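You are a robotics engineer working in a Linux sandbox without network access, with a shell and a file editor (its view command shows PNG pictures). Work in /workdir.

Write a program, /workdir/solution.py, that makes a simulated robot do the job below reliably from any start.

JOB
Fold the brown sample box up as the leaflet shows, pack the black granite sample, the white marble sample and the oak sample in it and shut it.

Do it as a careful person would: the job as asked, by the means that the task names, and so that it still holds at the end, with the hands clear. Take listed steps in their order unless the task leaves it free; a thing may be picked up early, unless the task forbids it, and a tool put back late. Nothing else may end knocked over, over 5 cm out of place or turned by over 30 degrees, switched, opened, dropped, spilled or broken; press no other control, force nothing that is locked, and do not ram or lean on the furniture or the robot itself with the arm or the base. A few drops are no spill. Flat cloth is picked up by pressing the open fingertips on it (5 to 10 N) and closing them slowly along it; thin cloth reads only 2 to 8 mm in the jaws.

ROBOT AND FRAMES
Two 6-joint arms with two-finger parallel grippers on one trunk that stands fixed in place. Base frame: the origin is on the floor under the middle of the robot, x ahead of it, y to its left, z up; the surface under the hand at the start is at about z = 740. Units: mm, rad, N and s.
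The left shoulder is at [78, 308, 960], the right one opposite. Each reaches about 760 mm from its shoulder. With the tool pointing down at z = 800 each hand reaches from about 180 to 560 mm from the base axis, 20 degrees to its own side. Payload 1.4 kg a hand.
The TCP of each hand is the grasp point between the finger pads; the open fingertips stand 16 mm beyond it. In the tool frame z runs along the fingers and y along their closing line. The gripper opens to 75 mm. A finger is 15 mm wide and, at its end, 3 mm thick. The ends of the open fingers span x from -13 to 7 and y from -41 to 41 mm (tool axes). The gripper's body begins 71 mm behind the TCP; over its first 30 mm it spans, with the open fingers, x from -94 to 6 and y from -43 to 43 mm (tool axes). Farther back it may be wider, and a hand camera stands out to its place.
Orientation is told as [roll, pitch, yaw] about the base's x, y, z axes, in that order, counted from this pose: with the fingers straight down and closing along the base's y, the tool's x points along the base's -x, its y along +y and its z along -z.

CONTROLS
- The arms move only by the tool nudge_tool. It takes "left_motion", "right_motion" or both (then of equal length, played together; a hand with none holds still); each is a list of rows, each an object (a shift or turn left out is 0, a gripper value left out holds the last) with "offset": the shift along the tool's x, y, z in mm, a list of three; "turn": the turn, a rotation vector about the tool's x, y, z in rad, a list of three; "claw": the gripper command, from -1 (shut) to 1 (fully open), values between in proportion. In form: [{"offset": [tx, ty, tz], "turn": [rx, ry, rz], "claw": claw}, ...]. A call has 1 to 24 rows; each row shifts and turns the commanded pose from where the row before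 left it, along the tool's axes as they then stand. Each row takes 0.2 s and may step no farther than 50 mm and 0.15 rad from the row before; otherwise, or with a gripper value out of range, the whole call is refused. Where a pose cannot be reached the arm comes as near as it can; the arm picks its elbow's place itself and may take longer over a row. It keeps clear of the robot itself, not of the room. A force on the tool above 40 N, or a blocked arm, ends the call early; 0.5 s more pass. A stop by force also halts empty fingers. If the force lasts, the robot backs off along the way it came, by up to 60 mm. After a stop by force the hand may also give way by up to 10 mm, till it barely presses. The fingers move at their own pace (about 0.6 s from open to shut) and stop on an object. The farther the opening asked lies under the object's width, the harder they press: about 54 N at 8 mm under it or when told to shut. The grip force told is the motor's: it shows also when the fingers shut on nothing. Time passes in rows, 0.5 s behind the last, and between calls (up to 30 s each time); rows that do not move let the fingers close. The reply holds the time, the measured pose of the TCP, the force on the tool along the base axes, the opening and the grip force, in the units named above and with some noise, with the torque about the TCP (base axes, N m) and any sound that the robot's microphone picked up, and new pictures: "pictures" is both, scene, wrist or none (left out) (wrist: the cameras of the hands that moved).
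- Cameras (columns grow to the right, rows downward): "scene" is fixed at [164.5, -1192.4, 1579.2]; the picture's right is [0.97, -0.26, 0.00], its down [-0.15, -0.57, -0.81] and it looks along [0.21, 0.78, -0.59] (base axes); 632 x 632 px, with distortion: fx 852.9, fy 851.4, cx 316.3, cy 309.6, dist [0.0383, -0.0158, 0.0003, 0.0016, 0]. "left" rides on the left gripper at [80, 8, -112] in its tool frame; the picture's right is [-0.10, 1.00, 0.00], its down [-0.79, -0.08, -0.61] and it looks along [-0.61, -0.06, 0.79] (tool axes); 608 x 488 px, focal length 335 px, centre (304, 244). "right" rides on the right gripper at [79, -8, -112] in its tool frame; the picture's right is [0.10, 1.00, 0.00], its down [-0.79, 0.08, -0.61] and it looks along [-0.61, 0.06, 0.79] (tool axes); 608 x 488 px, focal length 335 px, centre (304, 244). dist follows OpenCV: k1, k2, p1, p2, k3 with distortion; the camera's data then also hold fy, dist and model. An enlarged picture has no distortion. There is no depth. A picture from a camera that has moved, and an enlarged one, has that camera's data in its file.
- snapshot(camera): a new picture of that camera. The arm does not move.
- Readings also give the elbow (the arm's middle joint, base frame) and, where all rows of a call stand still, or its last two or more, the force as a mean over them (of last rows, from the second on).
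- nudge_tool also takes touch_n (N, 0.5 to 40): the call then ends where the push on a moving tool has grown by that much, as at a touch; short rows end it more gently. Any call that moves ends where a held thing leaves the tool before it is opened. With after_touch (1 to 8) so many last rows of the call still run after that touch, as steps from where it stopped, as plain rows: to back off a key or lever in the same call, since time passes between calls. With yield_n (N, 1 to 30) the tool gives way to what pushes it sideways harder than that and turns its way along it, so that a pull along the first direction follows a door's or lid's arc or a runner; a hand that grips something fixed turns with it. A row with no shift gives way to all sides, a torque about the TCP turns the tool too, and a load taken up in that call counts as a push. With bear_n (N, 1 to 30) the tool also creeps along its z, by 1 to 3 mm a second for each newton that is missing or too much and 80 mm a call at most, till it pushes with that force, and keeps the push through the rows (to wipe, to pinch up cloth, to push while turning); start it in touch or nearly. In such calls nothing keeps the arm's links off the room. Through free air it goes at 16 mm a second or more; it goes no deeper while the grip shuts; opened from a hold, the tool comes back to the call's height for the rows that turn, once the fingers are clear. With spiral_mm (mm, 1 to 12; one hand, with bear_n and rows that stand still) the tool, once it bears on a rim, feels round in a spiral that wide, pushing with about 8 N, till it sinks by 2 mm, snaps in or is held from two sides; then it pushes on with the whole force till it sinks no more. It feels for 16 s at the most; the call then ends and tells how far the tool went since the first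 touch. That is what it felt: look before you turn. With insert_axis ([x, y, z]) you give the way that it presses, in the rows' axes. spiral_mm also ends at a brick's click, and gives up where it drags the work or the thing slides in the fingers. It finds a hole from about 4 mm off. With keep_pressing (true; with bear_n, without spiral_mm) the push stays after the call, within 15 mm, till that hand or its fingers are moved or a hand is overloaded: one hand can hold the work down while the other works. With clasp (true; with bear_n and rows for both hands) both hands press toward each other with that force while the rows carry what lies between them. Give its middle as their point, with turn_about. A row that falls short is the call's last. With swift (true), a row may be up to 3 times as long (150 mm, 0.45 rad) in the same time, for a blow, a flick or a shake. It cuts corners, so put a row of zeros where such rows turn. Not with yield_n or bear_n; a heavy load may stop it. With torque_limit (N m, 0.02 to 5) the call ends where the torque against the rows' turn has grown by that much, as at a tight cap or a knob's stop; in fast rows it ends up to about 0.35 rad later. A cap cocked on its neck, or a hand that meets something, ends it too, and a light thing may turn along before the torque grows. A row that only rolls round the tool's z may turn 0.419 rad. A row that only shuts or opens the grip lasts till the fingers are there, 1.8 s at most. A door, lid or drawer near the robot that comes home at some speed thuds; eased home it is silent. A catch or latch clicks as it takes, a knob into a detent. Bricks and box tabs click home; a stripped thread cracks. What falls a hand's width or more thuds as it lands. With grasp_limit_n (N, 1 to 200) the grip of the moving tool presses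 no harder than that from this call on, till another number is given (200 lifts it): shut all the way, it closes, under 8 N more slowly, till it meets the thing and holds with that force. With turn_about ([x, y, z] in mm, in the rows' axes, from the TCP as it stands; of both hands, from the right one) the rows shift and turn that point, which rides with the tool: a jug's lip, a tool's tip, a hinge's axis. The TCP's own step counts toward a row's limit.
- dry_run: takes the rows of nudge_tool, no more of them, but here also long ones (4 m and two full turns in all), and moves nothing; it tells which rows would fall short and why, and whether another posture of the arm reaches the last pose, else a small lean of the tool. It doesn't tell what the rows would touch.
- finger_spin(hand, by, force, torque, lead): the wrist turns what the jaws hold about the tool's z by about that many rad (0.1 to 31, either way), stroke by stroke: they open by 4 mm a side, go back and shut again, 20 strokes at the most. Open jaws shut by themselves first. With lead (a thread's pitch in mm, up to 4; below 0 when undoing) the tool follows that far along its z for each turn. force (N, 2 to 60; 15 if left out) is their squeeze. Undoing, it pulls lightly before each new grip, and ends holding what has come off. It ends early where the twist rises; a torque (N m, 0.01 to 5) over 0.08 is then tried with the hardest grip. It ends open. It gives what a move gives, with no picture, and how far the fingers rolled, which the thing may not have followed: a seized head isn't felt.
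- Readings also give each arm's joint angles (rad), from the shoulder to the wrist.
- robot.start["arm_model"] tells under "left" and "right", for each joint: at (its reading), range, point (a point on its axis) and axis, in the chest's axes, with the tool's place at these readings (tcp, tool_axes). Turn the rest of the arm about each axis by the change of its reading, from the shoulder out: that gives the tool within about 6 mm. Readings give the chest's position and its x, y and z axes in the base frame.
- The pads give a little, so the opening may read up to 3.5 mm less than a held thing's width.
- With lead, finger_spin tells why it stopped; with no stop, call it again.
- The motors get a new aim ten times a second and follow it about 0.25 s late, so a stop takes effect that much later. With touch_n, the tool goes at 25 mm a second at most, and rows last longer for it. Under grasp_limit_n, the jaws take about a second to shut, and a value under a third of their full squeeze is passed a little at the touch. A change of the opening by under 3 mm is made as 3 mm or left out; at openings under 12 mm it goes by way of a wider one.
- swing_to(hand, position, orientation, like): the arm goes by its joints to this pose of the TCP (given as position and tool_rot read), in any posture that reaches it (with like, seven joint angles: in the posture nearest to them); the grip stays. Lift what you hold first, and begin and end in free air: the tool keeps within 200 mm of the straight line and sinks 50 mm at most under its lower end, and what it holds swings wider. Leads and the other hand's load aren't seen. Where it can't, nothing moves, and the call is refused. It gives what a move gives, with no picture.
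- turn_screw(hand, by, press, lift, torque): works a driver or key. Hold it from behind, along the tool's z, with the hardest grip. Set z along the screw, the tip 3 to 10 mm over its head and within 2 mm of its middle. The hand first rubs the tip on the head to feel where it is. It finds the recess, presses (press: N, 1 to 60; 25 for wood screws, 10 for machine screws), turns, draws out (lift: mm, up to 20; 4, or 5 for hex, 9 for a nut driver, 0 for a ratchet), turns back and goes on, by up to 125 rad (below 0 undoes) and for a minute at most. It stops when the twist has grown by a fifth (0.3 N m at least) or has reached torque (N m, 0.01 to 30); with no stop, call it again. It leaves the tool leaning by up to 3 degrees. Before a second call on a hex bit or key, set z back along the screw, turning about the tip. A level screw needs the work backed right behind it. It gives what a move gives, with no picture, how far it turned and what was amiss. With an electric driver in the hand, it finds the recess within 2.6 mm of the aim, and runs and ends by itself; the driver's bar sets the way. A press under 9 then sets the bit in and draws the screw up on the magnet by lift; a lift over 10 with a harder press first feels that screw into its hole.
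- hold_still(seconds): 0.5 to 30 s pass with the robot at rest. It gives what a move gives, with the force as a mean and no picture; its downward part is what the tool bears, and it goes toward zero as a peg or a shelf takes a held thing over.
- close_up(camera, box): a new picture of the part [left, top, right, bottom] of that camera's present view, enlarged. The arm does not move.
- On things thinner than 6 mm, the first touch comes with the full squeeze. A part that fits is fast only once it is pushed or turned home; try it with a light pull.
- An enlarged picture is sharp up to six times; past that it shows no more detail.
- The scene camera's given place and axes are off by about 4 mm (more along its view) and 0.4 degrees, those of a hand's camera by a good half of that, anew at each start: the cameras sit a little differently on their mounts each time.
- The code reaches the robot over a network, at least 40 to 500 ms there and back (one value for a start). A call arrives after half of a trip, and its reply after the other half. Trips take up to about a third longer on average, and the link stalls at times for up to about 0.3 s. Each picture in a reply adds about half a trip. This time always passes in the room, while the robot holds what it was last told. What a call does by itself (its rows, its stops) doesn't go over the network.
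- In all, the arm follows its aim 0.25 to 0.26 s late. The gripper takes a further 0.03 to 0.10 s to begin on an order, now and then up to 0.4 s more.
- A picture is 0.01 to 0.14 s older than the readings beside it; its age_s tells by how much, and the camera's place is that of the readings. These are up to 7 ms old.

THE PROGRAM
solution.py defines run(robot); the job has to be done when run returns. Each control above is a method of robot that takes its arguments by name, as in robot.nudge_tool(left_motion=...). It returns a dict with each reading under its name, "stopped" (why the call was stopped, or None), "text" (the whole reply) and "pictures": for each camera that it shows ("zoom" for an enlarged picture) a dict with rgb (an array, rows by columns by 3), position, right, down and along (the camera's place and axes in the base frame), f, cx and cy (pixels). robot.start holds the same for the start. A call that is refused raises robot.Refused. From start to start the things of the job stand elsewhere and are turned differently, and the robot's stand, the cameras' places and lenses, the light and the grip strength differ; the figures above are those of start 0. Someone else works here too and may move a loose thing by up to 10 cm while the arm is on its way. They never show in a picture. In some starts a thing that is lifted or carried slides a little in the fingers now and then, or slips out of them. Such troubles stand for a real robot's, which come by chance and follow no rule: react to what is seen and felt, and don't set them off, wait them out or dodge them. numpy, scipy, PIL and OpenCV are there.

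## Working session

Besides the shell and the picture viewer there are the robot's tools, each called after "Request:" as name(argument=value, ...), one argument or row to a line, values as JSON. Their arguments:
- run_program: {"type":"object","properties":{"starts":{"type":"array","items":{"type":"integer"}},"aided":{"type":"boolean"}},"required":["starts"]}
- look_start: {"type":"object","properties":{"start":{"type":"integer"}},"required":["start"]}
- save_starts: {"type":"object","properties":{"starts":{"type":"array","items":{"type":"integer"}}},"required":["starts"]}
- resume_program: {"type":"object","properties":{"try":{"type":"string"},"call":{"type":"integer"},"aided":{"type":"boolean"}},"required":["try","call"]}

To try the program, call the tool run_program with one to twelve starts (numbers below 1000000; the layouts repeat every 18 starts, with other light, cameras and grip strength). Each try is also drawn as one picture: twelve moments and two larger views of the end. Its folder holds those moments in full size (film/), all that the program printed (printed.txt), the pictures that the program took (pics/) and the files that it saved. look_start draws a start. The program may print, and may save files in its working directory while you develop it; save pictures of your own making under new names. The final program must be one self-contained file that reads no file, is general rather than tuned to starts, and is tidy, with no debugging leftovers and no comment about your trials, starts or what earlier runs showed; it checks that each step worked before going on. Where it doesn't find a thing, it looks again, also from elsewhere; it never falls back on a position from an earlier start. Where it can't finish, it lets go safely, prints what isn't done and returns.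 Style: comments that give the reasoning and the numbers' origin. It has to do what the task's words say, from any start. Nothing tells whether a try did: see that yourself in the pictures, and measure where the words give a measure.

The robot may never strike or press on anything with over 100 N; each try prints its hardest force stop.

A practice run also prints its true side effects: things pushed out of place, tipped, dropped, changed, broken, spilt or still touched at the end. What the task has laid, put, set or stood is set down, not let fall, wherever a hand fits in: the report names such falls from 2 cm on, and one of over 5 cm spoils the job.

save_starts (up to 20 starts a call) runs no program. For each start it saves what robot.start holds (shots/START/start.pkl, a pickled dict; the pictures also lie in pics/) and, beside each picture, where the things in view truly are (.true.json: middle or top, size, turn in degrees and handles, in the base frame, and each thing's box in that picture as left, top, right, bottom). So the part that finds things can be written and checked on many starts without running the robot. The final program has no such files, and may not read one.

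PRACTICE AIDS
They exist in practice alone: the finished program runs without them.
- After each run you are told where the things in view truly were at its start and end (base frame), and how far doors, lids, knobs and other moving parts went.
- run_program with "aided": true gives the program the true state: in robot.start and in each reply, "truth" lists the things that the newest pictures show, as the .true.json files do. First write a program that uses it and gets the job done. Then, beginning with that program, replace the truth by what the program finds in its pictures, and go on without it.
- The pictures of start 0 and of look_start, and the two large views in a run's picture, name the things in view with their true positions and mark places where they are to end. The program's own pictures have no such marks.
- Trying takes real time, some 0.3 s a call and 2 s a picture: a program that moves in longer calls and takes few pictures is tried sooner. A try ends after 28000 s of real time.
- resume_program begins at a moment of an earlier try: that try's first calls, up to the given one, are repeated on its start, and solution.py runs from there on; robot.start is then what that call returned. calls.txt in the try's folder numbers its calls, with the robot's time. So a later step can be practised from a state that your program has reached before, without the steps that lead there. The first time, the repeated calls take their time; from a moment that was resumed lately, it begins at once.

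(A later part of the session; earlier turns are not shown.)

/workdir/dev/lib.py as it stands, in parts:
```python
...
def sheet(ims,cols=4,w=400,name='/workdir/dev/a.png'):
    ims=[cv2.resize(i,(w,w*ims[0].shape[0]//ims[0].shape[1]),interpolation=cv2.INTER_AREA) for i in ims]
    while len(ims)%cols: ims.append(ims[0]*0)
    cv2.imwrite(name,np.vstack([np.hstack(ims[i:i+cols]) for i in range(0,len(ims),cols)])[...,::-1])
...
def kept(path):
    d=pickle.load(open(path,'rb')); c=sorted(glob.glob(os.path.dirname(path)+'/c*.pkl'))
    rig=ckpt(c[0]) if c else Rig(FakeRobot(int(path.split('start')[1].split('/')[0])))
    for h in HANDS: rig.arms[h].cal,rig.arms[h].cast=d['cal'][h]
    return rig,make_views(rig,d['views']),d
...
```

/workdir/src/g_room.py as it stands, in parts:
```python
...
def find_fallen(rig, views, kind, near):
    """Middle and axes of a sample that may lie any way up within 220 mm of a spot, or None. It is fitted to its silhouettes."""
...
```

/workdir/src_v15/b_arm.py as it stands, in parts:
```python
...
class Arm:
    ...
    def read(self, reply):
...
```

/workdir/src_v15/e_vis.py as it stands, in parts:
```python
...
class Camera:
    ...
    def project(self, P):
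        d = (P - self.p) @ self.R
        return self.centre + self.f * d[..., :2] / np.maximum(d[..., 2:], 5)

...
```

```bash
cd /workdir && cat src/a_geo.py src/b_arm.py src/c_rig.py
```

```text
import collections
import math
import re

import cv2
import numpy as np
from scipy.ndimage import map_coordinates
from scipy.optimize import least_squares
from scipy.spatial.transform import Rotation

A = np.array
DOWN = np.diag([-1.0, 1.0, -1.0])
HANDS = ("left", "right")
EX, EY, EZ = np.eye(3)


def rv(v):
    """Rotation matrix of a rotation vector."""
    x, y, z = v
    a = math.sqrt(x * x + y * y + z * z)
    if a < 1e-12:
        return np.eye(3)
    K = A([[0, -z, y], [z, 0, -x], [-y, x, 0]]) / a
    return np.eye(3) + math.sin(a) * K + (1 - math.cos(a)) * K @ K


def logr(R):
    """Rotation vector of a rotation matrix."""
    w = A([R[2, 1] - R[1, 2], R[0, 2] - R[2, 0], R[1, 0] - R[0, 1]]) / 2
    s, c = math.sqrt(w @ w), (R[0, 0] + R[1, 1] + R[2, 2] - 1) / 2
    if c < -0.99:
        return Rotation.from_matrix(R).as_rotvec()
    return w if s < 1e-9 else w * math.atan2(s, c) / s


def Rx(deg):
    return rv(EX * math.radians(deg))


def Ry(deg):
    return rv(EY * math.radians(deg))


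def Rz(deg):
    return rv(EZ * math.radians(deg))


def from_rpy(rpy):
    return Rotation.from_euler("xyz", rpy).as_matrix() @ DOWN


def to_rpy(R):
    return Rotation.from_matrix(R @ DOWN).as_euler("xyz")


def unit(v):
    return v / (np.linalg.norm(v, axis=-1, keepdims=True) + 1e-12)


def sind(deg):
    return math.sin(math.radians(deg))


def cosd(deg):
    return math.cos(math.radians(deg))


def cross(a, b):
    return a[..., [1, 2, 0]] * b[..., [2, 0, 1]] - a[..., [2, 0, 1]] * b[..., [1, 2, 0]]


def rots(axis, deg):
    return Rotation.from_rotvec(np.radians(deg)[..., None] * axis).as_matrix()


def pose_grid(*ranges):
    return np.stack(np.meshgrid(*ranges, indexing="ij"), -1).reshape(-1, len(ranges)).astype(float)


# ---------------------------------------------------------------- one arm
JOINTS = [0, 1, 3, 4, 5, 6]  # the third reading is a dummy
# Link lengths, from robot.start["arm_model"] turned to all-zero readings.
SHOULDER_OUT, SHOULDER_Z, UPPER, FORE, FORE_BEND, WRIST = 20.0, 960.0, 264.0, 252.24, 0.2402, 74.0
ROLL_OFFSET, HAND, TIP = 44.0, 182.3, 16.0
KP = A([80, 80, 80, 10, 10, 10.0])
STICK = np.radians([0.35, 0.5, 0.45, 0.8, 0.8, 0.75])
STICK_PER_NM = np.radians([0, 0.09, 0.09, 0.38, 0.2, 0])
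DROOP = np.radians([0, -0.1, 0, 0, 0, 0])
BACKLASH = np.radians([0.14, 0.05, 0.04, 0.06, 0.10, 0.09])
SAG = np.radians([0, 0.08, 0.1, 0.25, 0.3, 0.1])
MASS = A([1.5, 1.0, 0.45, 0.4, 0.8])
LINK_RADII = A([36.0] * 5 + [46] + [40] + [35] * 5 + [45] + [38, 36, 36])
HAND_BALLS = A([[-44, 0, -181, 34], [-44, 0, -151, 30], [-44, 0, -121, 30]]
               + [[x, y, -94, 13] for x in (-84, -45, -4) for y in (-31, 0, 31)]
               + [[5, 3, -133, 10], [30, 5, -132, 8], [55, 7, -131, 8], [84, 8, -133, 18]], float)
FINGER_BALLS = A([[0, 1, -4, 4], [-4, 2, -16, 8], [-12, 3, -36, 13], [-6, 8, -64, 13], [-36, 8, -60, 14], [-62, 9, -73, 11],
                  [-84, 9, -76, 10]], float)


def dot(a, b):
    return (a * b).sum(-1)


class Arm:
    """Kinematics; poses are those of the point midway between the fingertips. All of it takes stacks of poses."""

    def __init__(self, name, start):
        self.name, self.side = name, 1 if name == "left" else -1
        self.base = A([60.0, 300.0 * self.side, SHOULDER_Z])
        self.lim = A(start["arm_model"][name]["range"])[JOINTS]
        self.lim[2, 0] = 0.45
        cam = start["pictures"][name]
        R = from_rpy(start[name + "_tool_rot"])
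        self.cam_p = R.T @ (cam["position"] - A(start[name + "_position"])) - TIP * EZ
        U, _, V = np.linalg.svd(R.T @ np.c_[cam["right"], cam["down"], cam["along"]])
        self.cam_R, self.f, self.centre = U @ V, cam["f"], A([cam["cx"], cam["cy"]])
        self.shape = cam["rgb"].shape[:2]
        self.cal, self.cast = np.zeros(21), np.zeros(2)
        self.lag = np.zeros(6)
        self.q = A(start["arm_model"][name]["at"])[JOINTS]
        self.claw = 1.0
        self.read(start)
        self.resync()

    def resync(self):
        self.cmd, self.aim, self.way, self.flex = self.q.copy(), self.q.copy(), np.zeros(6), np.zeros(6)
        self.trim = np.zeros((2, 6))
        self.synced, self.push = False, None

    def chain(self, q):
        """Tip, tool axes, and each joint's point and axis."""
        s = -self.side
        q = [q[..., i, None] for i in range(6)]
        out = np.cos(s * q[0]) * EX + np.sin(s * q[0]) * EY
        ey = np.cos(s * q[0]) * EY - np.sin(s * q[0]) * EX

        def way(a):
            return out * np.sin(a) + EZ * np.cos(a)
        pitch = q[1] + q[2] + q[3]
        P1 = self.base + SHOULDER_OUT * out
        P2 = P1 + UPPER * way(q[1])
        P3 = P2 + FORE * way(q[1] + q[2] - FORE_BEND)
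        P4 = P3 + WRIST * way(pitch)
        ex = way(pitch + math.pi / 2)
        z = s * np.cos(q[4]) * ey + np.sin(q[4]) * way(pitch)
        x = ex * np.cos(q[5]) + s * cross(z, ex) * np.sin(q[5])
        return (P4 + ROLL_OFFSET * x + HAND * z, np.stack([x, cross(z, x), z], -1),
                np.stack([self.base + 0 * out, P1, P2, P3, P4, P4], -2), np.stack([s * EZ + 0 * out, ey, ey, ey, s * ex, s * z], -2))

    def fk(self, q):
        return self.chain(q)[:2]

    def jac(self, q):
        p, R, P, W = self.chain(q)
        return np.vstack([cross(W, p - P).T, W.T])

    def weight(self, q):
        """The torques (N m) of the links' weight."""
        p, R, P, W = self.chain(q)
        com = np.concatenate([(P[..., 1:5, :] + P[..., 2:6, :]) / 2, (p + R @ [-44, 0, -116])[..., None, :]], -2)
        above = np.triu(np.ones((6, 6)))[:, 1:] * MASS * 9.81e-3
        d = above @ com - above.sum(1)[:, None] * P
        return W[..., 1] * d[..., 0] - W[..., 0] * d[..., 1]

    def bend(self, q, cal=None):
        """What the true joint angles have over the read ones: offsets, and sag under the links' weight."""
        cal = self.cal if cal is None else cal
        return cal[:6] + SAG * self.weight(q) * (1 + cal[[12, 12, 13, 14, 14, 14]])

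    def true(self, q=None, cal=None):
        """The pose that the fingertips truly have at these readings, or now."""
        q = self.q + self.lag - self.flex if q is None else q
        cal = self.cal if cal is None else cal
        p, R = self.fk(q + self.bend(q, cal))
        stand = rv(cal[18:])
        return self.base + cal[15:18] + (p - self.base) @ stand.T, stand @ R

    def camera(self, p, R, cal=None):
        cal = self.cal if cal is None else cal
        return p + R @ (self.cam_p + cal[6:9]), R @ rv(cal[9:12]) @ self.cam_R

    def ik(self, p, R):
        """Joint readings that truly give this pose, and how far (rad) they keep from their limits."""
        s, stand = -self.side, rv(self.cal[18:])
        x, z = R[..., 0] @ stand, R[..., 2] @ stand
        w = (p - self.base - self.cal[15:18]) @ stand - ROLL_OFFSET * x - HAND * z
        az = np.arctan2(w[..., 1], w[..., 0])[..., None]
        out, ey = np.cos(az) * EX + np.sin(az) * EY, np.cos(az) * EY - np.sin(az) * EX
        pitch = np.arctan2(dot(z, out), z[..., 2]) % (2 * math.pi)
        ex = out * np.cos(pitch)[..., None] - EZ * np.sin(pitch)[..., None]
        r, h = dot(w, out) - SHOULDER_OUT - WRIST * np.sin(pitch), w[..., 2] - WRIST * np.cos(pitch)
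        c = (r * r + h * h - UPPER ** 2 - FORE ** 2) / (2 * UPPER * FORE)
        elbow = np.arccos(np.clip(c, -1, 1))
        q1 = np.arctan2(r, h) - np.arctan2(FORE * np.sin(elbow), UPPER + FORE * np.cos(elbow))
        q = np.stack([s * az[..., 0], q1, elbow + FORE_BEND, pitch - q1 - elbow - FORE_BEND,
                      np.arccos(np.clip(s * dot(z, ey), -1, 1)), np.arctan2(s * dot(cross(z, ex), x), dot(ex, x))], -1)
        q = q - self.bend(q - self.cal[:6])
        return q, np.minimum(q - self.lim[:, 0], self.lim[:, 1] - q).min(-1) - np.maximum(c - 1, 0)

    def balls(self, q, width):
        """The arm as spheres (centres, radii): links, wrist motors, gripper, camera, fingers."""
        p, R, P, W = self.chain(q)
        P = [P[..., i, None, :] for i in range(6)]
        fore, t = P[3] - P[2], np.linspace(0, 1, 7)[:, None]
        knee = P[3] - 245 / FORE * (fore * math.cos(FORE_BEND) + cross(W[..., 2, None, :], fore) * math.sin(FORE_BEND))
        motor = W[..., 4, None, :] * self.side
        finger = FINGER_BALLS + [0, width / 2, 0, 0]
        hand = np.vstack([HAND_BALLS * [1, self.side, 1, 1], finger, finger * [1, -1, 1, 1]])
        C = np.concatenate([P[1] + t[1:] * (P[2] - P[1]), knee + t * (P[3] - knee), (P[3] + P[4]) / 2 + 20 * motor,
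                            P[4] + 39 * motor, P[4] + 64 * motor, hand[:, :3] @ np.swapaxes(R, -1, -2) + p[..., None, :]], -2)
        return C, np.r_[LINK_RADII, hand[:, 3]]

    def read(self, reply):
        # The pose is told more finely than the joint angles, so it refines them.
        q = A(reply[self.name + "_joint angles"])[JOINTS]
        p, R = self.fk(q)
        told = from_rpy(reply[self.name + "_tool_rot"])
        w = A([1, 1, 1, 500, 500, 500.0]) / 0.25
        e = np.r_[A(reply[self.name + "_position"]) + TIP * told[:, 2] - p, logr(told @ R.T)] * w
        J = self.jac(q) * w[:, None]
        q = q + np.linalg.solve(J.T @ J + np.eye(6) / 0.001 ** 2, J.T @ e)
        self.lag = np.clip(self.lag - (q - self.q), -BACKLASH, BACKLASH)
        self.q = q
        self.width = reply[self.name + "_grip_width"]
        self.grip = reply[self.name + "_finger_force"]
        self.force = A(reply[self.name + "_wrist_force"])

    def tip(self):
        return self.true()[0]

    def height(self):
        return self.tip()[2] - TABLE

    def load(self, q, push):
        """Joint torques (N m) with which the tip pushes so (N, and N mm)."""
        return np.zeros(6) if push is None else self.jac(q)[:len(push)].T @ push * 1e-3

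    def pressing(self, q, force):
        """The joint command with which the tip presses down so hard at q: it is what the robot checks for collisions."""
        p, R, P, W = self.chain(q)
        return q - force * 1e-3 * cross(W, p[..., None, :] - P)[..., 2] / KP

    def command(self, q, push):
        """Joint command that brings the joints to q against their friction while the tip pushes."""
        torque = self.load(q, push)
        flex = 0.4 * SAG * torque
        self.way = np.clip(self.way + (q + flex - self.aim - self.flex) / np.radians(0.06), -1, 1)
        self.aim, self.flex = q, flex
        stick = STICK + STICK_PER_NM * np.abs(torque - self.weight(q))
        trim = (self.trim[0] * (1 - self.way) + self.trim[1] * (1 + self.way)) / 2
        cmd = q + flex + self.way * stick + trim + DROOP + torque / KP
        return np.clip(cmd, self.lim[:, 0] - [0, 0, 0.12, 0, 0, 0] + 0.01, self.lim[:, 1] - 0.01)

    def rows(self, q, claw):
        """The rows of nudge_tool that lead from each of these joint commands to the next."""
        p, R = self.fk(q)
        p = p - TIP * R[..., 2]
        return [{"offset": ((p[k + 1] - p[k]) @ R[k]).tolist(), "turn": logr(R[k].T @ R[k + 1]).tolist(), "claw": float(claw)}
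                for k in range(len(q) - 1)]

    def learn(self):
        """At rest in free air: what a joint lacks of its aim it will lack again nearby, when it goes the same way."""
        lack = np.clip(self.aim - self.q, -0.015, 0.015)
        self.trim += np.outer([1, 1], lack) * np.where(np.outer([-1, 1], self.way) > -0.5, 1, 0.3)
        self.aim = self.aim - lack


# ---------------------------------------------------------------- both arms
TABLE = 740.0


def block(centre, half, R=np.eye(3)):
    return A(centre, float), A(half, float), R


PLATE = block([-20, 0, 823], [168, 430, 23])  # what the arms stand on


def distance(C, r, centre, half, R):
    """Least distance of spheres from a block."""
    d = np.maximum(np.abs((C - centre) @ R) - half, 0)
    return (np.sqrt(dot(d, d)) - r).min(-1)


PACE = A([400, 400, 400, 300, 250, 250])


def claw_of(width):
    return width / 37.5 - 1


def other(h):
    return "left" if h == "right" else "right"


class Failed(Exception):
    pass


class Moved(Exception):
    pass


class Rig:
    def __init__(self, robot):
        self.robot = robot
        self.arms = {h: Arm(h, robot.start) for h in HANDS}
        self.leaflet = []
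        self.rng = np.random.default_rng(0)
        self.box = self.firm = self.clear = None
        self.samples, self.loose, self.done = {}, {}, set()
        self.setbacks, self.lost_at = 0, None
        self.clicked = self.rechecked = False

    def call(self, name, **kw):
        try:
            r = getattr(self.robot, name)(**kw)
        except self.robot.Refused as refusal:
            raise Failed("%s was refused: %s" % (name, refusal))
        if "left_position" in r:
            for arm in self.arms.values():
                arm.read(r)
            self.clicked |= "click" in r["text"]
        return r

    def anchor(self, h):
        """Rows are relative to a commanded pose that is never told; swing_to sets it outright."""
        arm = self.arms[h]
        q = arm.q.copy()
        p, R = arm.fk(q)
        try:
            self.call("swing_to", hand=h, position=(p - TIP * R[:, 2]).tolist(), orientation=to_rpy(R).tolist(),
                      like=np.insert(q, 2, 0).tolist())
        except Failed:
            return
        arm.resync()
        arm.cmd, arm.synced = q, True

    def play(self, tracks, rest=1, **kw):
        """tracks: hand -> list of (joints, claw, push), one a row."""
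        n = max(len(t) for t in tracks.values()) + rest
        tracks = {h: list(t) + [t[-1]] * (n - len(t)) for h, t in tracks.items()}
        cmds = {}
        for h, t in tracks.items():
            arm = self.arms[h]
            cmds[h] = A([arm.cmd] + [arm.command(q, f) for q, c, f in t])
            arm.cmd, arm.claw, arm.push = cmds[h][-1], *t[-1][1:]
        rows, step_of = {h: [] for h in tracks}, []
        for i in range(n):
            for parts in range(1, 99):
                new = {h: self.arms[h].rows(np.linspace(q[i], q[i + 1], parts + 1), tracks[h][i][1]) for h, q in cmds.items()}
                if all(np.linalg.norm(r["offset"]) < 48 and np.linalg.norm(r["turn"]) < 0.145 for rs in new.values() for r in rs):
                    break
            step_of += [i] * parts
            for h in tracks:
                rows[h] += new[h]
        size = math.ceil(len(step_of) / math.ceil(len(step_of) / 24))
        for i in range(0, len(step_of), size):
            r = self.call("nudge_tool", **{h + "_motion": rs[i:i + size] for h, rs in rows.items()}, **kw)
            if r["stopped"] or "out of reach" in r["text"]:
                pressing = {h: [(arm.aim, arm.claw, arm.push)] for h, arm in self.arms.items() if arm.push is not None}
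                for arm in self.arms.values():
                    arm.resync()
                if "left the tool" not in r["text"]:
                    raise Failed("the move was cut short")
                row = re.search(r"in row (\d+)", r["text"])
                k = step_of[min(i + (int(row[1]) - 1 if row else size), len(step_of) - 1)]
                return self.play(pressing | {h: t[k:] for h, t in tracks.items()}, rest=0, **kw)

    def line(self, h, poses, step=8.0, claw=None, push=None):
        """Track that takes the fingertips in straight lines through poses [(tip, R), ...]."""
        arm = self.arms[h]
        p, R = arm.true(arm.aim)
        claw = arm.claw if claw is None else claw
        ps, Rs = [], []
        for p1, R1 in poses:
            w = logr(R1 @ R.T)
            n = max(1, math.ceil(max(np.linalg.norm(p1 - p), np.linalg.norm(w) * 200) / step - 0.01))
            ps += [p + (p1 - p) * k / n for k in range(1, n + 1)]
            Rs += [rv(w * k / n) @ R for k in range(1, n + 1)]
            p, R = A(p1, float), R1
        q = arm.ik(A(ps), A(Rs))[0]
        return [(qk, claw, push) for qk in np.clip(q, arm.lim[:, 0], arm.lim[:, 1])]

    def go(self, h, p, R, step=8.0, claw=None, push=None, **kw):
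        return self.play({h: self.line(h, [(A(p, float), R)], step, claw, push)}, **kw)

    def standing(self):
        """Blocks for what stands on the table: the leaflet, and the samples till it is their turn."""
        return self.leaflet + [block([x, y, TABLE + 16], [30, 25, 16], Rz(turn)) for x, y, turn in self.samples.values() if "back wall" not in self.done]

    def gap(self, h, q, width, others=None, blocks=(), fingers=True, fixed=True):
        """Least distance from the arm at q to the other arm (at others: joints and width), the plate and the blocks."""
        C, r = self.arms[h].balls(q, width)
        mate = self.arms[other(h)]
        out = np.full(C.shape[:-2], 999.0)
        for qo, wo in [(mate.aim, mate.width)] if others is None else others:
            Co, ro = mate.balls(qo, wo)
            d2 = dot(C, C)[..., None] + dot(Co, Co)[..., None, :] - 2 * C @ np.swapaxes(Co, -1, -2)
            out = np.minimum(out, (np.sqrt(np.maximum(d2, 0)) - r[:, None] - ro).min((-1, -2)) - 20)
        if fixed:
            arm, n = self.arms[h], None if fingers else -2 * len(FINGER_BALLS)
            gaps = [out, distance(C[..., 6:, :], r[6:], *PLATE) - 25, distance(C[..., 13:, :], r[13:], *block(arm.base - 15 * EZ, 20 * EZ)) - 70]
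            C = arm.balls(q + arm.cal[:6], width)[0][..., 6:, :] + arm.cal[15:18]
            gaps += [distance(C, r[6:], *part) for part in self.standing()] + [distance(C[..., :n, :], r[6:n], *part) for part in blocks]
            out = np.min(gaps, axis=0)
        return out

    def routes(self, h, goal, width, blocks=()):
        """Joint paths to goal that keep 12 mm clear, or as clear as its ends: straight, or by random via points."""
        arm = self.arms[h]
        start = arm.aim
        blocks = [block([0, 0, TABLE - 20], [2000, 2000, 45]), *blocks]
        need = min(12, self.gap(h, A([start, goal]), width, blocks=blocks).min() - 2)

        def free(a, b):
            t = np.linspace(0, 1, 24)[:, None, None]
            return self.gap(h, a + t * (b - a), width, blocks=blocks).min(0) >= need
        if free(start[None], goal[None])[0]:
            yield [goal]
        for spread in (0.2, 0.35, 0.5, 0.7):
            t = self.rng.uniform(0, 1, (60, 1))
            via = np.clip(start + t * (goal - start) + self.rng.normal(0, spread, (60, 6)), arm.lim[:, 0] + 0.1, arm.lim[:, 1] - 0.1)
            first, second = via[free(start[None], via)], via[free(via, goal[None])]
            options = [[a, goal] for a in first if (a == second).all(1).any()]
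            if not options and len(second):
                options = [[a, b, goal] for a in first[:12] for b in second[free(a[None], second)]]
            yield from sorted(options, key=lambda o: np.linalg.norm(np.diff([start] + o, axis=0) * PACE, axis=1).sum())[:3]

    def travel(self, h, goal, claw=None, blocks=(), rest=1):
        arm = self.arms[h]
        claw = arm.claw if claw is None else claw
        if not arm.synced:
            self.anchor(h)
        arm.trim *= 0.5
        if claw < arm.claw and self.gap(h, goal, arm.width) < 15:
            self.play({h: [(arm.aim, claw, None)]}, rest=2)
        for route in self.routes(h, goal, max(arm.width, (claw + 1) * 37.5), blocks):
            path = [arm.aim]
            for q in route:
                path += list(np.linspace(path[-1], q, 2 + int((np.abs(q - path[-1]) * PACE).max() / 35))[1:])
            few = A([arm.cmd] + path[:0:-math.ceil(len(path) / 24)][::-1])
            if "fall short" not in self.call("dry_run", **{h + "_motion": arm.rows(few, claw)})["text"]:
                return self.play({h: [(q, claw, None) for q in path[1:]]}, rest=rest)
        raise Failed("no free way for the %s arm" % h)

    def error(self, h):
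        arm = self.arms[h]
        return arm.tip() - arm.true(arm.aim)[0]
```

```bash
cd /workdir && ls runs/079_start94 | grep -v "pkl" ; cat dev/fallen.py; cat dev/lib.py
```

```text
calls.txt
film
film.png
log.txt
pics
printed.txt
solution.py
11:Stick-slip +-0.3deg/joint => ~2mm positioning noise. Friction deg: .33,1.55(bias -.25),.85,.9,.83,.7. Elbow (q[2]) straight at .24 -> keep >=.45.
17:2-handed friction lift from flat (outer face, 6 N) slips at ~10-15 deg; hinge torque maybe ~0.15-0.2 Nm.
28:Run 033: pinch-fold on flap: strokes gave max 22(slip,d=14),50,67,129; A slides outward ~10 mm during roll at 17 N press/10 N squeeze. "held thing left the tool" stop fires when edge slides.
30:Run 035: flap reaches >=160 (d=36 too big: B slips past edge -> use d<=30). Ear sweep works (138-153 -> rest 75-84) but lowers side rest by ~8 and can jam if side is pushed past 90 (push far out/low). A stop seems to reset BOTH hands' commands.
exec(open('/workdir/dev/lib.py').read())
ims=[]
for f in runs(sys.argv[1]):
    rig,views,d=kept(f)
    if len(views)<2: continue
    kind=d['sample']; t=[t for n,t in d['things'].items() if n.startswith(kind)][0]
    near=d['near'] if 'near' in d else A([*d['args'][0].mean(0),740])
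    t0=time.time(); r=find_fallen(rig,views,kind,near)
    print(f[14:],kind,len(views),r and (r[0],np.degrees(np.arcsin(np.abs(r[1][2,:2])))),t['centre'],t.get('tilt'),'%.1fs'%(time.time()-t0))
    for v in views:
        im=v.rgb.copy(); im[colour_field(v,kind)>0]//=A([1,2,1],np.uint8)
        if r: cv2.polylines(im,[cv2.convexHull(v.project(r[0]+SAMPLE_CORNERS@r[1].T).astype(np.int32))],True,(0,255,0),2)
        ims.append(im)
sheet(ims[:12],4,340)
import glob,os,sys
os.makedirs('/tmp/smoke',exist_ok=True); os.chdir('/tmp/smoke')
_src=''.join(open(f).read() for f in sorted(glob.glob('/workdir/src/[a-%s]_*.py'%globals().get('UPTO','w'))))
open('/tmp/smoke/all.py','w').write(_src)
exec(compile(_src,'/tmp/smoke/all.py','exec'))
import json,time,pickle
np.set_printoptions(precision=1, suppress=True, linewidth=200)
ABBR = {n: "".join(w[0] for w in n.split()) if " " in n else n for n in PANELS}
def brief(d, lim=1.5): return " ".join("%s%.0f" % (ABBR[k], v) for k, v in d.items() if abs(v) > lim)
class FakeRobot:
    class Refused(Exception): pass
    def __init__(s,n): s.start=pickle.load(open(f'/workdir/shots/{n%36}/start.pkl','rb'))
def make_views(rig,raw):
    out=[]
    for d in raw:
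        v=View.__new__(View); v.__dict__.update(d); v.rgb=cv2.imdecode(d['png'],1); v.arm,v.mate=rig.arms[d['h']],rig.arms[other(d['h'])]; v.place(); out.append(v)
    return out
def start_truth(n): return {t['name']:t for m in (n%18,n%18+18) for f in glob.glob(f'/workdir/shots/{m}/pics/*.true.json') for t in json.load(open(f))['things']}
def overlay(v,box):
    im=v.rgb.copy(); im[v.open==0]=im[v.open==0]//2+A([0,0,60],np.uint8)
    e=Edges(v,box); s=e.support()
    for uv,k,ok,b in zip(e.uv,s,e.seen,e.backed):
        if (ok or k<0) and np.abs(uv).max()<2000: cv2.circle(im,((uv-.5)*8).astype(int),12,((0,0,255) if b else (0,255,0)) if k>0 else (255,0,0),-1,cv2.LINE_AA,3)
    return im
def sheet(ims,cols=4,w=400,name='/workdir/dev/a.png'):
    ims=[cv2.resize(i,(w,w*ims[0].shape[0]//ims[0].shape[1]),interpolation=cv2.INTER_AREA) for i in ims]
    while len(ims)%cols: ims.append(ims[0]*0)
    cv2.imwrite(name,np.vstack([np.hstack(ims[i:i+cols]) for i in range(0,len(ims),cols)])[...,::-1])
def surveys():
    for f in sorted(glob.glob('/workdir/runs/06[57]*/views.pkl')):
        n=int(f.split('start')[1].split('/')[0]); raw,pose=pickle.load(open(f,'rb')); cal,p=pickle.load(open(f.replace('views','cal'),'rb'))
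        rig=Rig(FakeRobot(n))
        for h in HANDS: rig.arms[h].cal,rig.arms[h].cast=cal[h]
        yield n,rig,make_views(rig,raw),Box(p)
def ckpt(path):
    d, box, arms, dev = pickle.load(open(path, "rb"))
    rig = Rig.__new__(Rig); rig.__dict__.update(d); rig.arms = {}
    for h, a in arms.items():
        rig.arms[h] = Arm.__new__(Arm); rig.arms[h].__dict__.update(a)
    rig.box = Box(*box); rig.robot=FakeRobot(0); rig.__dict__.setdefault('leaflet',d.get('blocks'))
    return rig
def kept(path):
    d=pickle.load(open(path,'rb')); c=sorted(glob.glob(os.path.dirname(path)+'/c*.pkl'))
    rig=ckpt(c[0]) if c else Rig(FakeRobot(int(path.split('start')[1].split('/')[0])))
    for h in HANDS: rig.arms[h].cal,rig.arms[h].cast=d['cal'][h]
    return rig,make_views(rig,d['views']),d
def runs(pat): return sorted(glob.glob('/workdir/runs/'+pat))
def scatter(x,y,c,xl,yl,cl,title='',size=450):
    im=np.full((size,size,3),255,np.uint8); f=lambda a,l:(a-l[0])/(l[1]-l[0])
    for l,ax in ((xl,0),(yl,1)):
        st=10**math.floor(math.log10((l[1]-l[0])/2.5)); st*=1 if (l[1]-l[0])/st<12 else 2
        for t in np.arange(math.ceil(l[0]/st)*st,l[1],st):
            p=int(f(t,l)*size)
            if ax==0: cv2.line(im,(p,0),(p,size),(220,220,220)); cv2.putText(im,'%g'%t,(p,size-3),0,0.35,(0,0,0))
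            else: cv2.line(im,(0,size-p),(size,size-p),(220,220,220)); cv2.putText(im,'%g'%t,(0,size-p),0,0.35,(0,0,0))
    col=cv2.applyColorMap((np.clip(f(A(c,float),cl),0,1)*255).astype(np.uint8)[:,None],cv2.COLORMAP_JET)[:,0,::-1]
    for a,b,k in zip(x,y,col): cv2.circle(im,(int(np.clip(f(a,xl),-1,2)*size),size-int(np.clip(f(b,yl),-1,2)*size)),2,k.tolist(),-1)
    cv2.putText(im,title,(40,15),0,0.5,(0,0,0)); return im
```

```bash
cd /workdir && grep -n "FAKE\|  fallen\|SLIP" runs/079*/log.txt | grep -v "inner\|fs8\|ns8" | cut -c6-220
```

```text
079_start100/log.txt:522:  FAKE DROP 23.6786172790368
079_start100/log.txt:535:  fallen black (array([38.9, 22.8, 14.2]), array([371.7, -49.6, 754.2]), array([ 0.5, 14.6])) ([366.0, -47.0, 753.0], 0) cpu1.2
079_start100/log.txt:537:  fallen black (array([39.3, 23.4, 19.7]), array([372.1, -48.9, 759.7]), array([ 1.1, 28.5])) ([366.0, -47.0, 753.0], 0) cpu1.4
079_start101/log.txt:711:  FAKE DROP 44.22152106989817
079_start102/log.txt:491:  FAKE DROP 20.921692250661902
079_start103/log.txt:519:  FAKE DROP 55.70900870207718
079_start103/log.txt:530:  fallen black (array([22.1,  3.5, 10.6]), array([350.7, -31. , 750.6]), array([3.4, 1.3])) ([350.0, -31.0, 753.0], 180) cpu1.2
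079_start103/log.txt:532:  fallen black (array([20.7,  3.7, 10.8]), array([349.3, -31.1, 750.8]), array([1.4, 2.4])) ([350.0, -31.0, 753.0], 180) cpu1.6
079_start104/log.txt:608:  FAKE DROP 97.27061585027869
079_start107/log.txt:654:  FAKE DROP 76.7603783290918
079_start107/log.txt:669:  fallen oak (array([73.5, 71.6, 57.3]), array([446.9, 101.3, 797.3]), array([0.5, 1.2])) ([448.0, 100.0, 800.0], 4) cpu1.2
079_start107/log.txt:672:  fallen oak (array([73.6, 71.9, 57.1]), array([447. , 101.6, 797.1]), array([0.2, 1. ])) ([448.0, 100.0, 800.0], 4) cpu1.6
079_start90/log.txt:575:  FAKE DROP 69.3750393989136
079_start92/log.txt:481:  FAKE DROP 109.005711846701
079_start93/log.txt:763:  FAKE DROP 35.618332242054564
079_start94/log.txt:649:  FAKE DROP 29.001122864880085
079_start94/log.txt:660:  fallen black (array([39.9, 17.1, 19.7]), array([356.1,   5.3, 759.7]), array([ 0.2, 31.6])) ([358.0, 13.0, 753.0], 0) cpu1.0
079_start94/log.txt:663:  fallen black (array([40.6, 20.2, 19.3]), array([356.2,   8.5, 759.3]), array([ 0.3, 30.1])) ([358.0, 13.0, 753.0], 0) cpu1.4
079_start94/log.txt:685:     789 t1744  l(260,246,89.7) e(1,-1,5) w0.0 g45 F1  box(-4,-1,1)^0 SLIP
079_start95/log.txt:142:     176 t327  r(-85,1,16.7) e(-14,-2,12) w6.8 g1 F1 ns129 nfe-1 nbe-1 box(-4,-2,1)^0 SLIP
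079_start95/log.txt:564:  FAKE DROP 118.91853464072756
079_start97/log.txt:585:  FAKE DROP 31.571002604960707
079_start97/log.txt:597:  fallen oak (array([35.4, 27.7, 27.7]), array([333.5, -77.4, 767.7]), array([1.6, 4.5])) ([330.0, -76.0, 773.0], 0) cpu1.2
079_start97/log.txt:599:  fallen oak (array([35.9, 27.4, 26.6]), array([333.9, -77.6, 766.6]), array([1.6, 7.5])) ([330.0, -76.0, 773.0], 0) cpu1.6
```

```bash
cd /workdir && python3 dev/fallen.py '079_start[19][04]*/v*_fallen.pkl'; ls runs/079_start{94,100}/v*fallen*
```

```text
079_start100/v0605_fallen.pkl black 3 (array([360.4, -62.7, 750.1]), array([0.2, 4.2])) [366.0, -47.0, 753.0] 0 1.2s
079_start100/v0608_fallen.pkl black 4 (array([360.3, -65. , 760.3]), array([25.1,  1.3])) [366.0, -47.0, 753.0] 0 1.5s
079_start103/v0605_fallen.pkl black 3 (array([339.1, -26.1, 751.3]), array([3.8, 3.1])) [350.0, -31.0, 753.0] 180 1.2s
079_start103/v0608_fallen.pkl black 4 (array([337.3, -26.1, 750.2]), array([1.8, 2. ])) [350.0, -31.0, 753.0] 180 1.5s
079_start107/v0735_fallen.pkl oak 3 (array([449.7,  97.4, 798.2]), array([0.7, 3.1])) [448.0, 100.0, 800.0] 4 1.2s
079_start107/v0739_fallen.pkl oak 4 (array([449.4,  97.9, 797.6]), array([0.1, 0.9])) [448.0, 100.0, 800.0] 4 1.5s
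079_start94/v0763_fallen.pkl black 3 (array([359.9,  10.7, 762.6]), array([ 2.3, 35.4])) [358.0, 13.0, 753.0] 0 1.0s
079_start94/v0767_fallen.pkl black 4 (array([361.8,  10.5, 759.3]), array([ 0. , 30.4])) [358.0, 13.0, 753.0] 0 1.4s
runs/079_start100/v0605_fallen.pkl
runs/079_start100/v0608_fallen.pkl
runs/079_start94/v0763_fallen.pkl
runs/079_start94/v0767_fallen.pkl
```

View /workdir/dev/a.png

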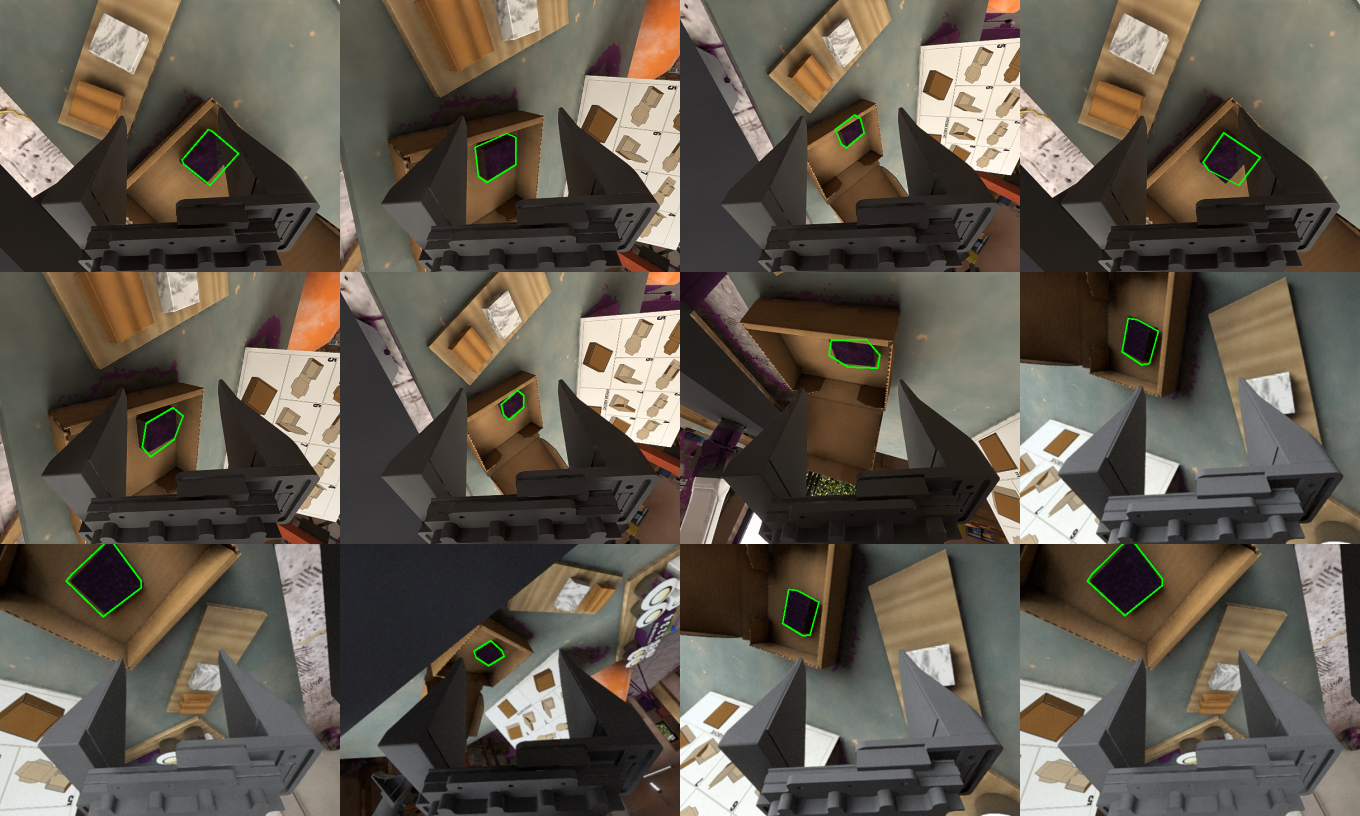

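```bash
cd /workdir && sed -n 1,75p src/e_vis.py && cat > dev/t.py <<'E'
exec(open('/workdir/dev/lib.py').read())
ims=[]
for f in ['079_start100/v0608_fallen.pkl','079_start94/v0767_fallen.pkl']:
    rig,views,d=kept('/workdir/runs/'+f)
    t=[t for n,t in d['things'].items() if n.startswith('black')][0]
    r=find_fallen(rig,views,'black',d['near'])
    for v in views[:3]:
        u,w=v.project(r[0]).astype(int); s=np.s_[max(0,w-70):w+70,max(0,u-70):u+70]
        light=v.light/np.percentile(v.light[v.open>0],70)
        g=lambda a:cv2.applyColorMap(np.clip(a*255,0,255).astype(np.uint8),cv2.COLORMAP_JET)[...,::-1]
        ims+=[cv2.resize(x,(140,140)) for x in [np.clip(v.rgb[s]*2.0,0,255).astype(np.uint8),g(light[s]),g(v.warmth[s])]]
sheet(ims,6,200)
E
python3 dev/t.py
```

```text
# ---------------------------------------------------------------- pictures
# Corners of a finger, from the middle of its tip's inner edge, and the gripper's body in the right hand's picture.
FINGER_HULL = A([(6.5, 0, 0), (6.5, 3, 0), (-6.2, 0, 0), (-93, 0, -67), (6.5, 0, -87), (6.5, 22, -65), (6.5, 26, -90)])
BODY_IN_PICTURE = A([(15, 372), (285, 358), (295, 400), (500, 400), (500, 488), (15, 488)])
PLATE_POINTS = pose_grid(range(-156, 165, 20), range(-420, 421, 20), (800, 850))
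CARD_OVER_TABLE = 0.565  # in log(red / blue); a camera's colour cast shifts both alike


class Camera:
    """A hand's camera at a posture of its arm."""

    def __init__(self, rig, h, q):
        self.arm, self.mate = rig.arms[h], rig.arms[other(h)]
        self.q, self.width, self.mate_q, self.mate_width = q, self.arm.width, self.mate.q, self.mate.width
        self.f, self.centre = self.arm.f, self.arm.centre
        self.place()

    def place(self):
        """Place the camera by the arm's calibration as it now is, and mark what the robot itself hides."""
        self.tip, R = self.arm.true(self.q)
        self.p, self.R = self.arm.camera(self.tip, R)
        self.home = self.p, self.R
        hidden = np.zeros(self.arm.shape, np.uint8)
        cv2.fillPoly(hidden, [BODY_IN_PICTURE if self.arm.side < 0 else BODY_IN_PICTURE * [-1, 1] + [608, 0]], 1)
        for side in (1, -1):
            corners = self.project(self.tip + ((FINGER_HULL + [0, self.width / 2, 0]) * [1, side, 1]) @ R.T)
            cv2.fillConvexPoly(hidden, cv2.convexHull(corners.astype(np.int32)), 1)
        for centre, radius in zip(*self.mate.balls(self.mate_q + self.mate.cal[:6], self.mate_width)):
            depth = (centre - self.p) @ self.R[:, 2]
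            if depth > 30:
                cv2.circle(hidden, self.project(centre).astype(int), int((radius + 5) * self.f / depth), 1, -1)
        ahead = PLATE_POINTS[(PLATE_POINTS - self.p) @ self.R[:, 2] > 10]
        if len(ahead):
            cv2.fillConvexPoly(hidden, cv2.convexHull(self.project(ahead).astype(np.int32)), 1)
        self.open = 1 - cv2.dilate(hidden, np.ones((13, 13), np.uint8))

    def project(self, P):
        d = (P - self.p) @ self.R
        return self.centre + self.f * d[..., :2] / np.maximum(d[..., 2:], 5)

    def at(self, field, P):
        """A field's pixels at points of the room; 0 outside the picture."""
        u, v = np.moveaxis(np.clip(self.project(P), -1, 2000).astype(int), -1, 0)
        inside = (u > 0) & (v > 0) & (u < field.shape[1]) & (v < field.shape[0])
        return field[v * inside, u * inside] * inside.reshape(inside.shape + (1,) * (field.ndim - 2))

    def move(self, shift, turn):
        self.p, self.R = self.tip + shift + rv(turn) @ (self.p - self.tip), rv(turn) @ self.R


class View(Camera):
    """A picture from a hand's camera, taken now."""

    def __init__(self, rig, h):
        self.rgb = rig.call("snapshot", camera=h)["pictures"][h]["rgb"]
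        super().__init__(rig, h, rig.arms[h].q + rig.arms[h].lag)

    def place(self):
        super().place()
        colour = cv2.GaussianBlur(self.rgb.astype(np.float32), (0, 0), 0.7) + 8
        red, green, blue = np.moveaxis(colour, -1, 0)
        # In strong light the red channel is full before the others; card and table both have green^2 = 1.12 red blue.
        red = np.where(red > 256, np.maximum(red, green * green / blue / 1.12), red)
        self.light = green
        self.warmth = np.log(red / blue) - self.arm.cast[0]
        self.green = cv2.GaussianBlur(np.log(green * green / red / blue), (0, 0), 2) - self.arm.cast[1]
        self.brown = red - blue * math.exp(self.arm.cast[0])
        self.card = np.clip((self.warmth - CARD_OVER_TABLE / 2) / 0.12, -1, 1) * self.open
        self.table = (np.abs(self.warmth) < 0.25) & (self.green > -0.045) & (self.open > 0)


def placed(poses, P):
    """Points of a thing at the origin, for each of a stack of poses (x, y, degrees)."""
```

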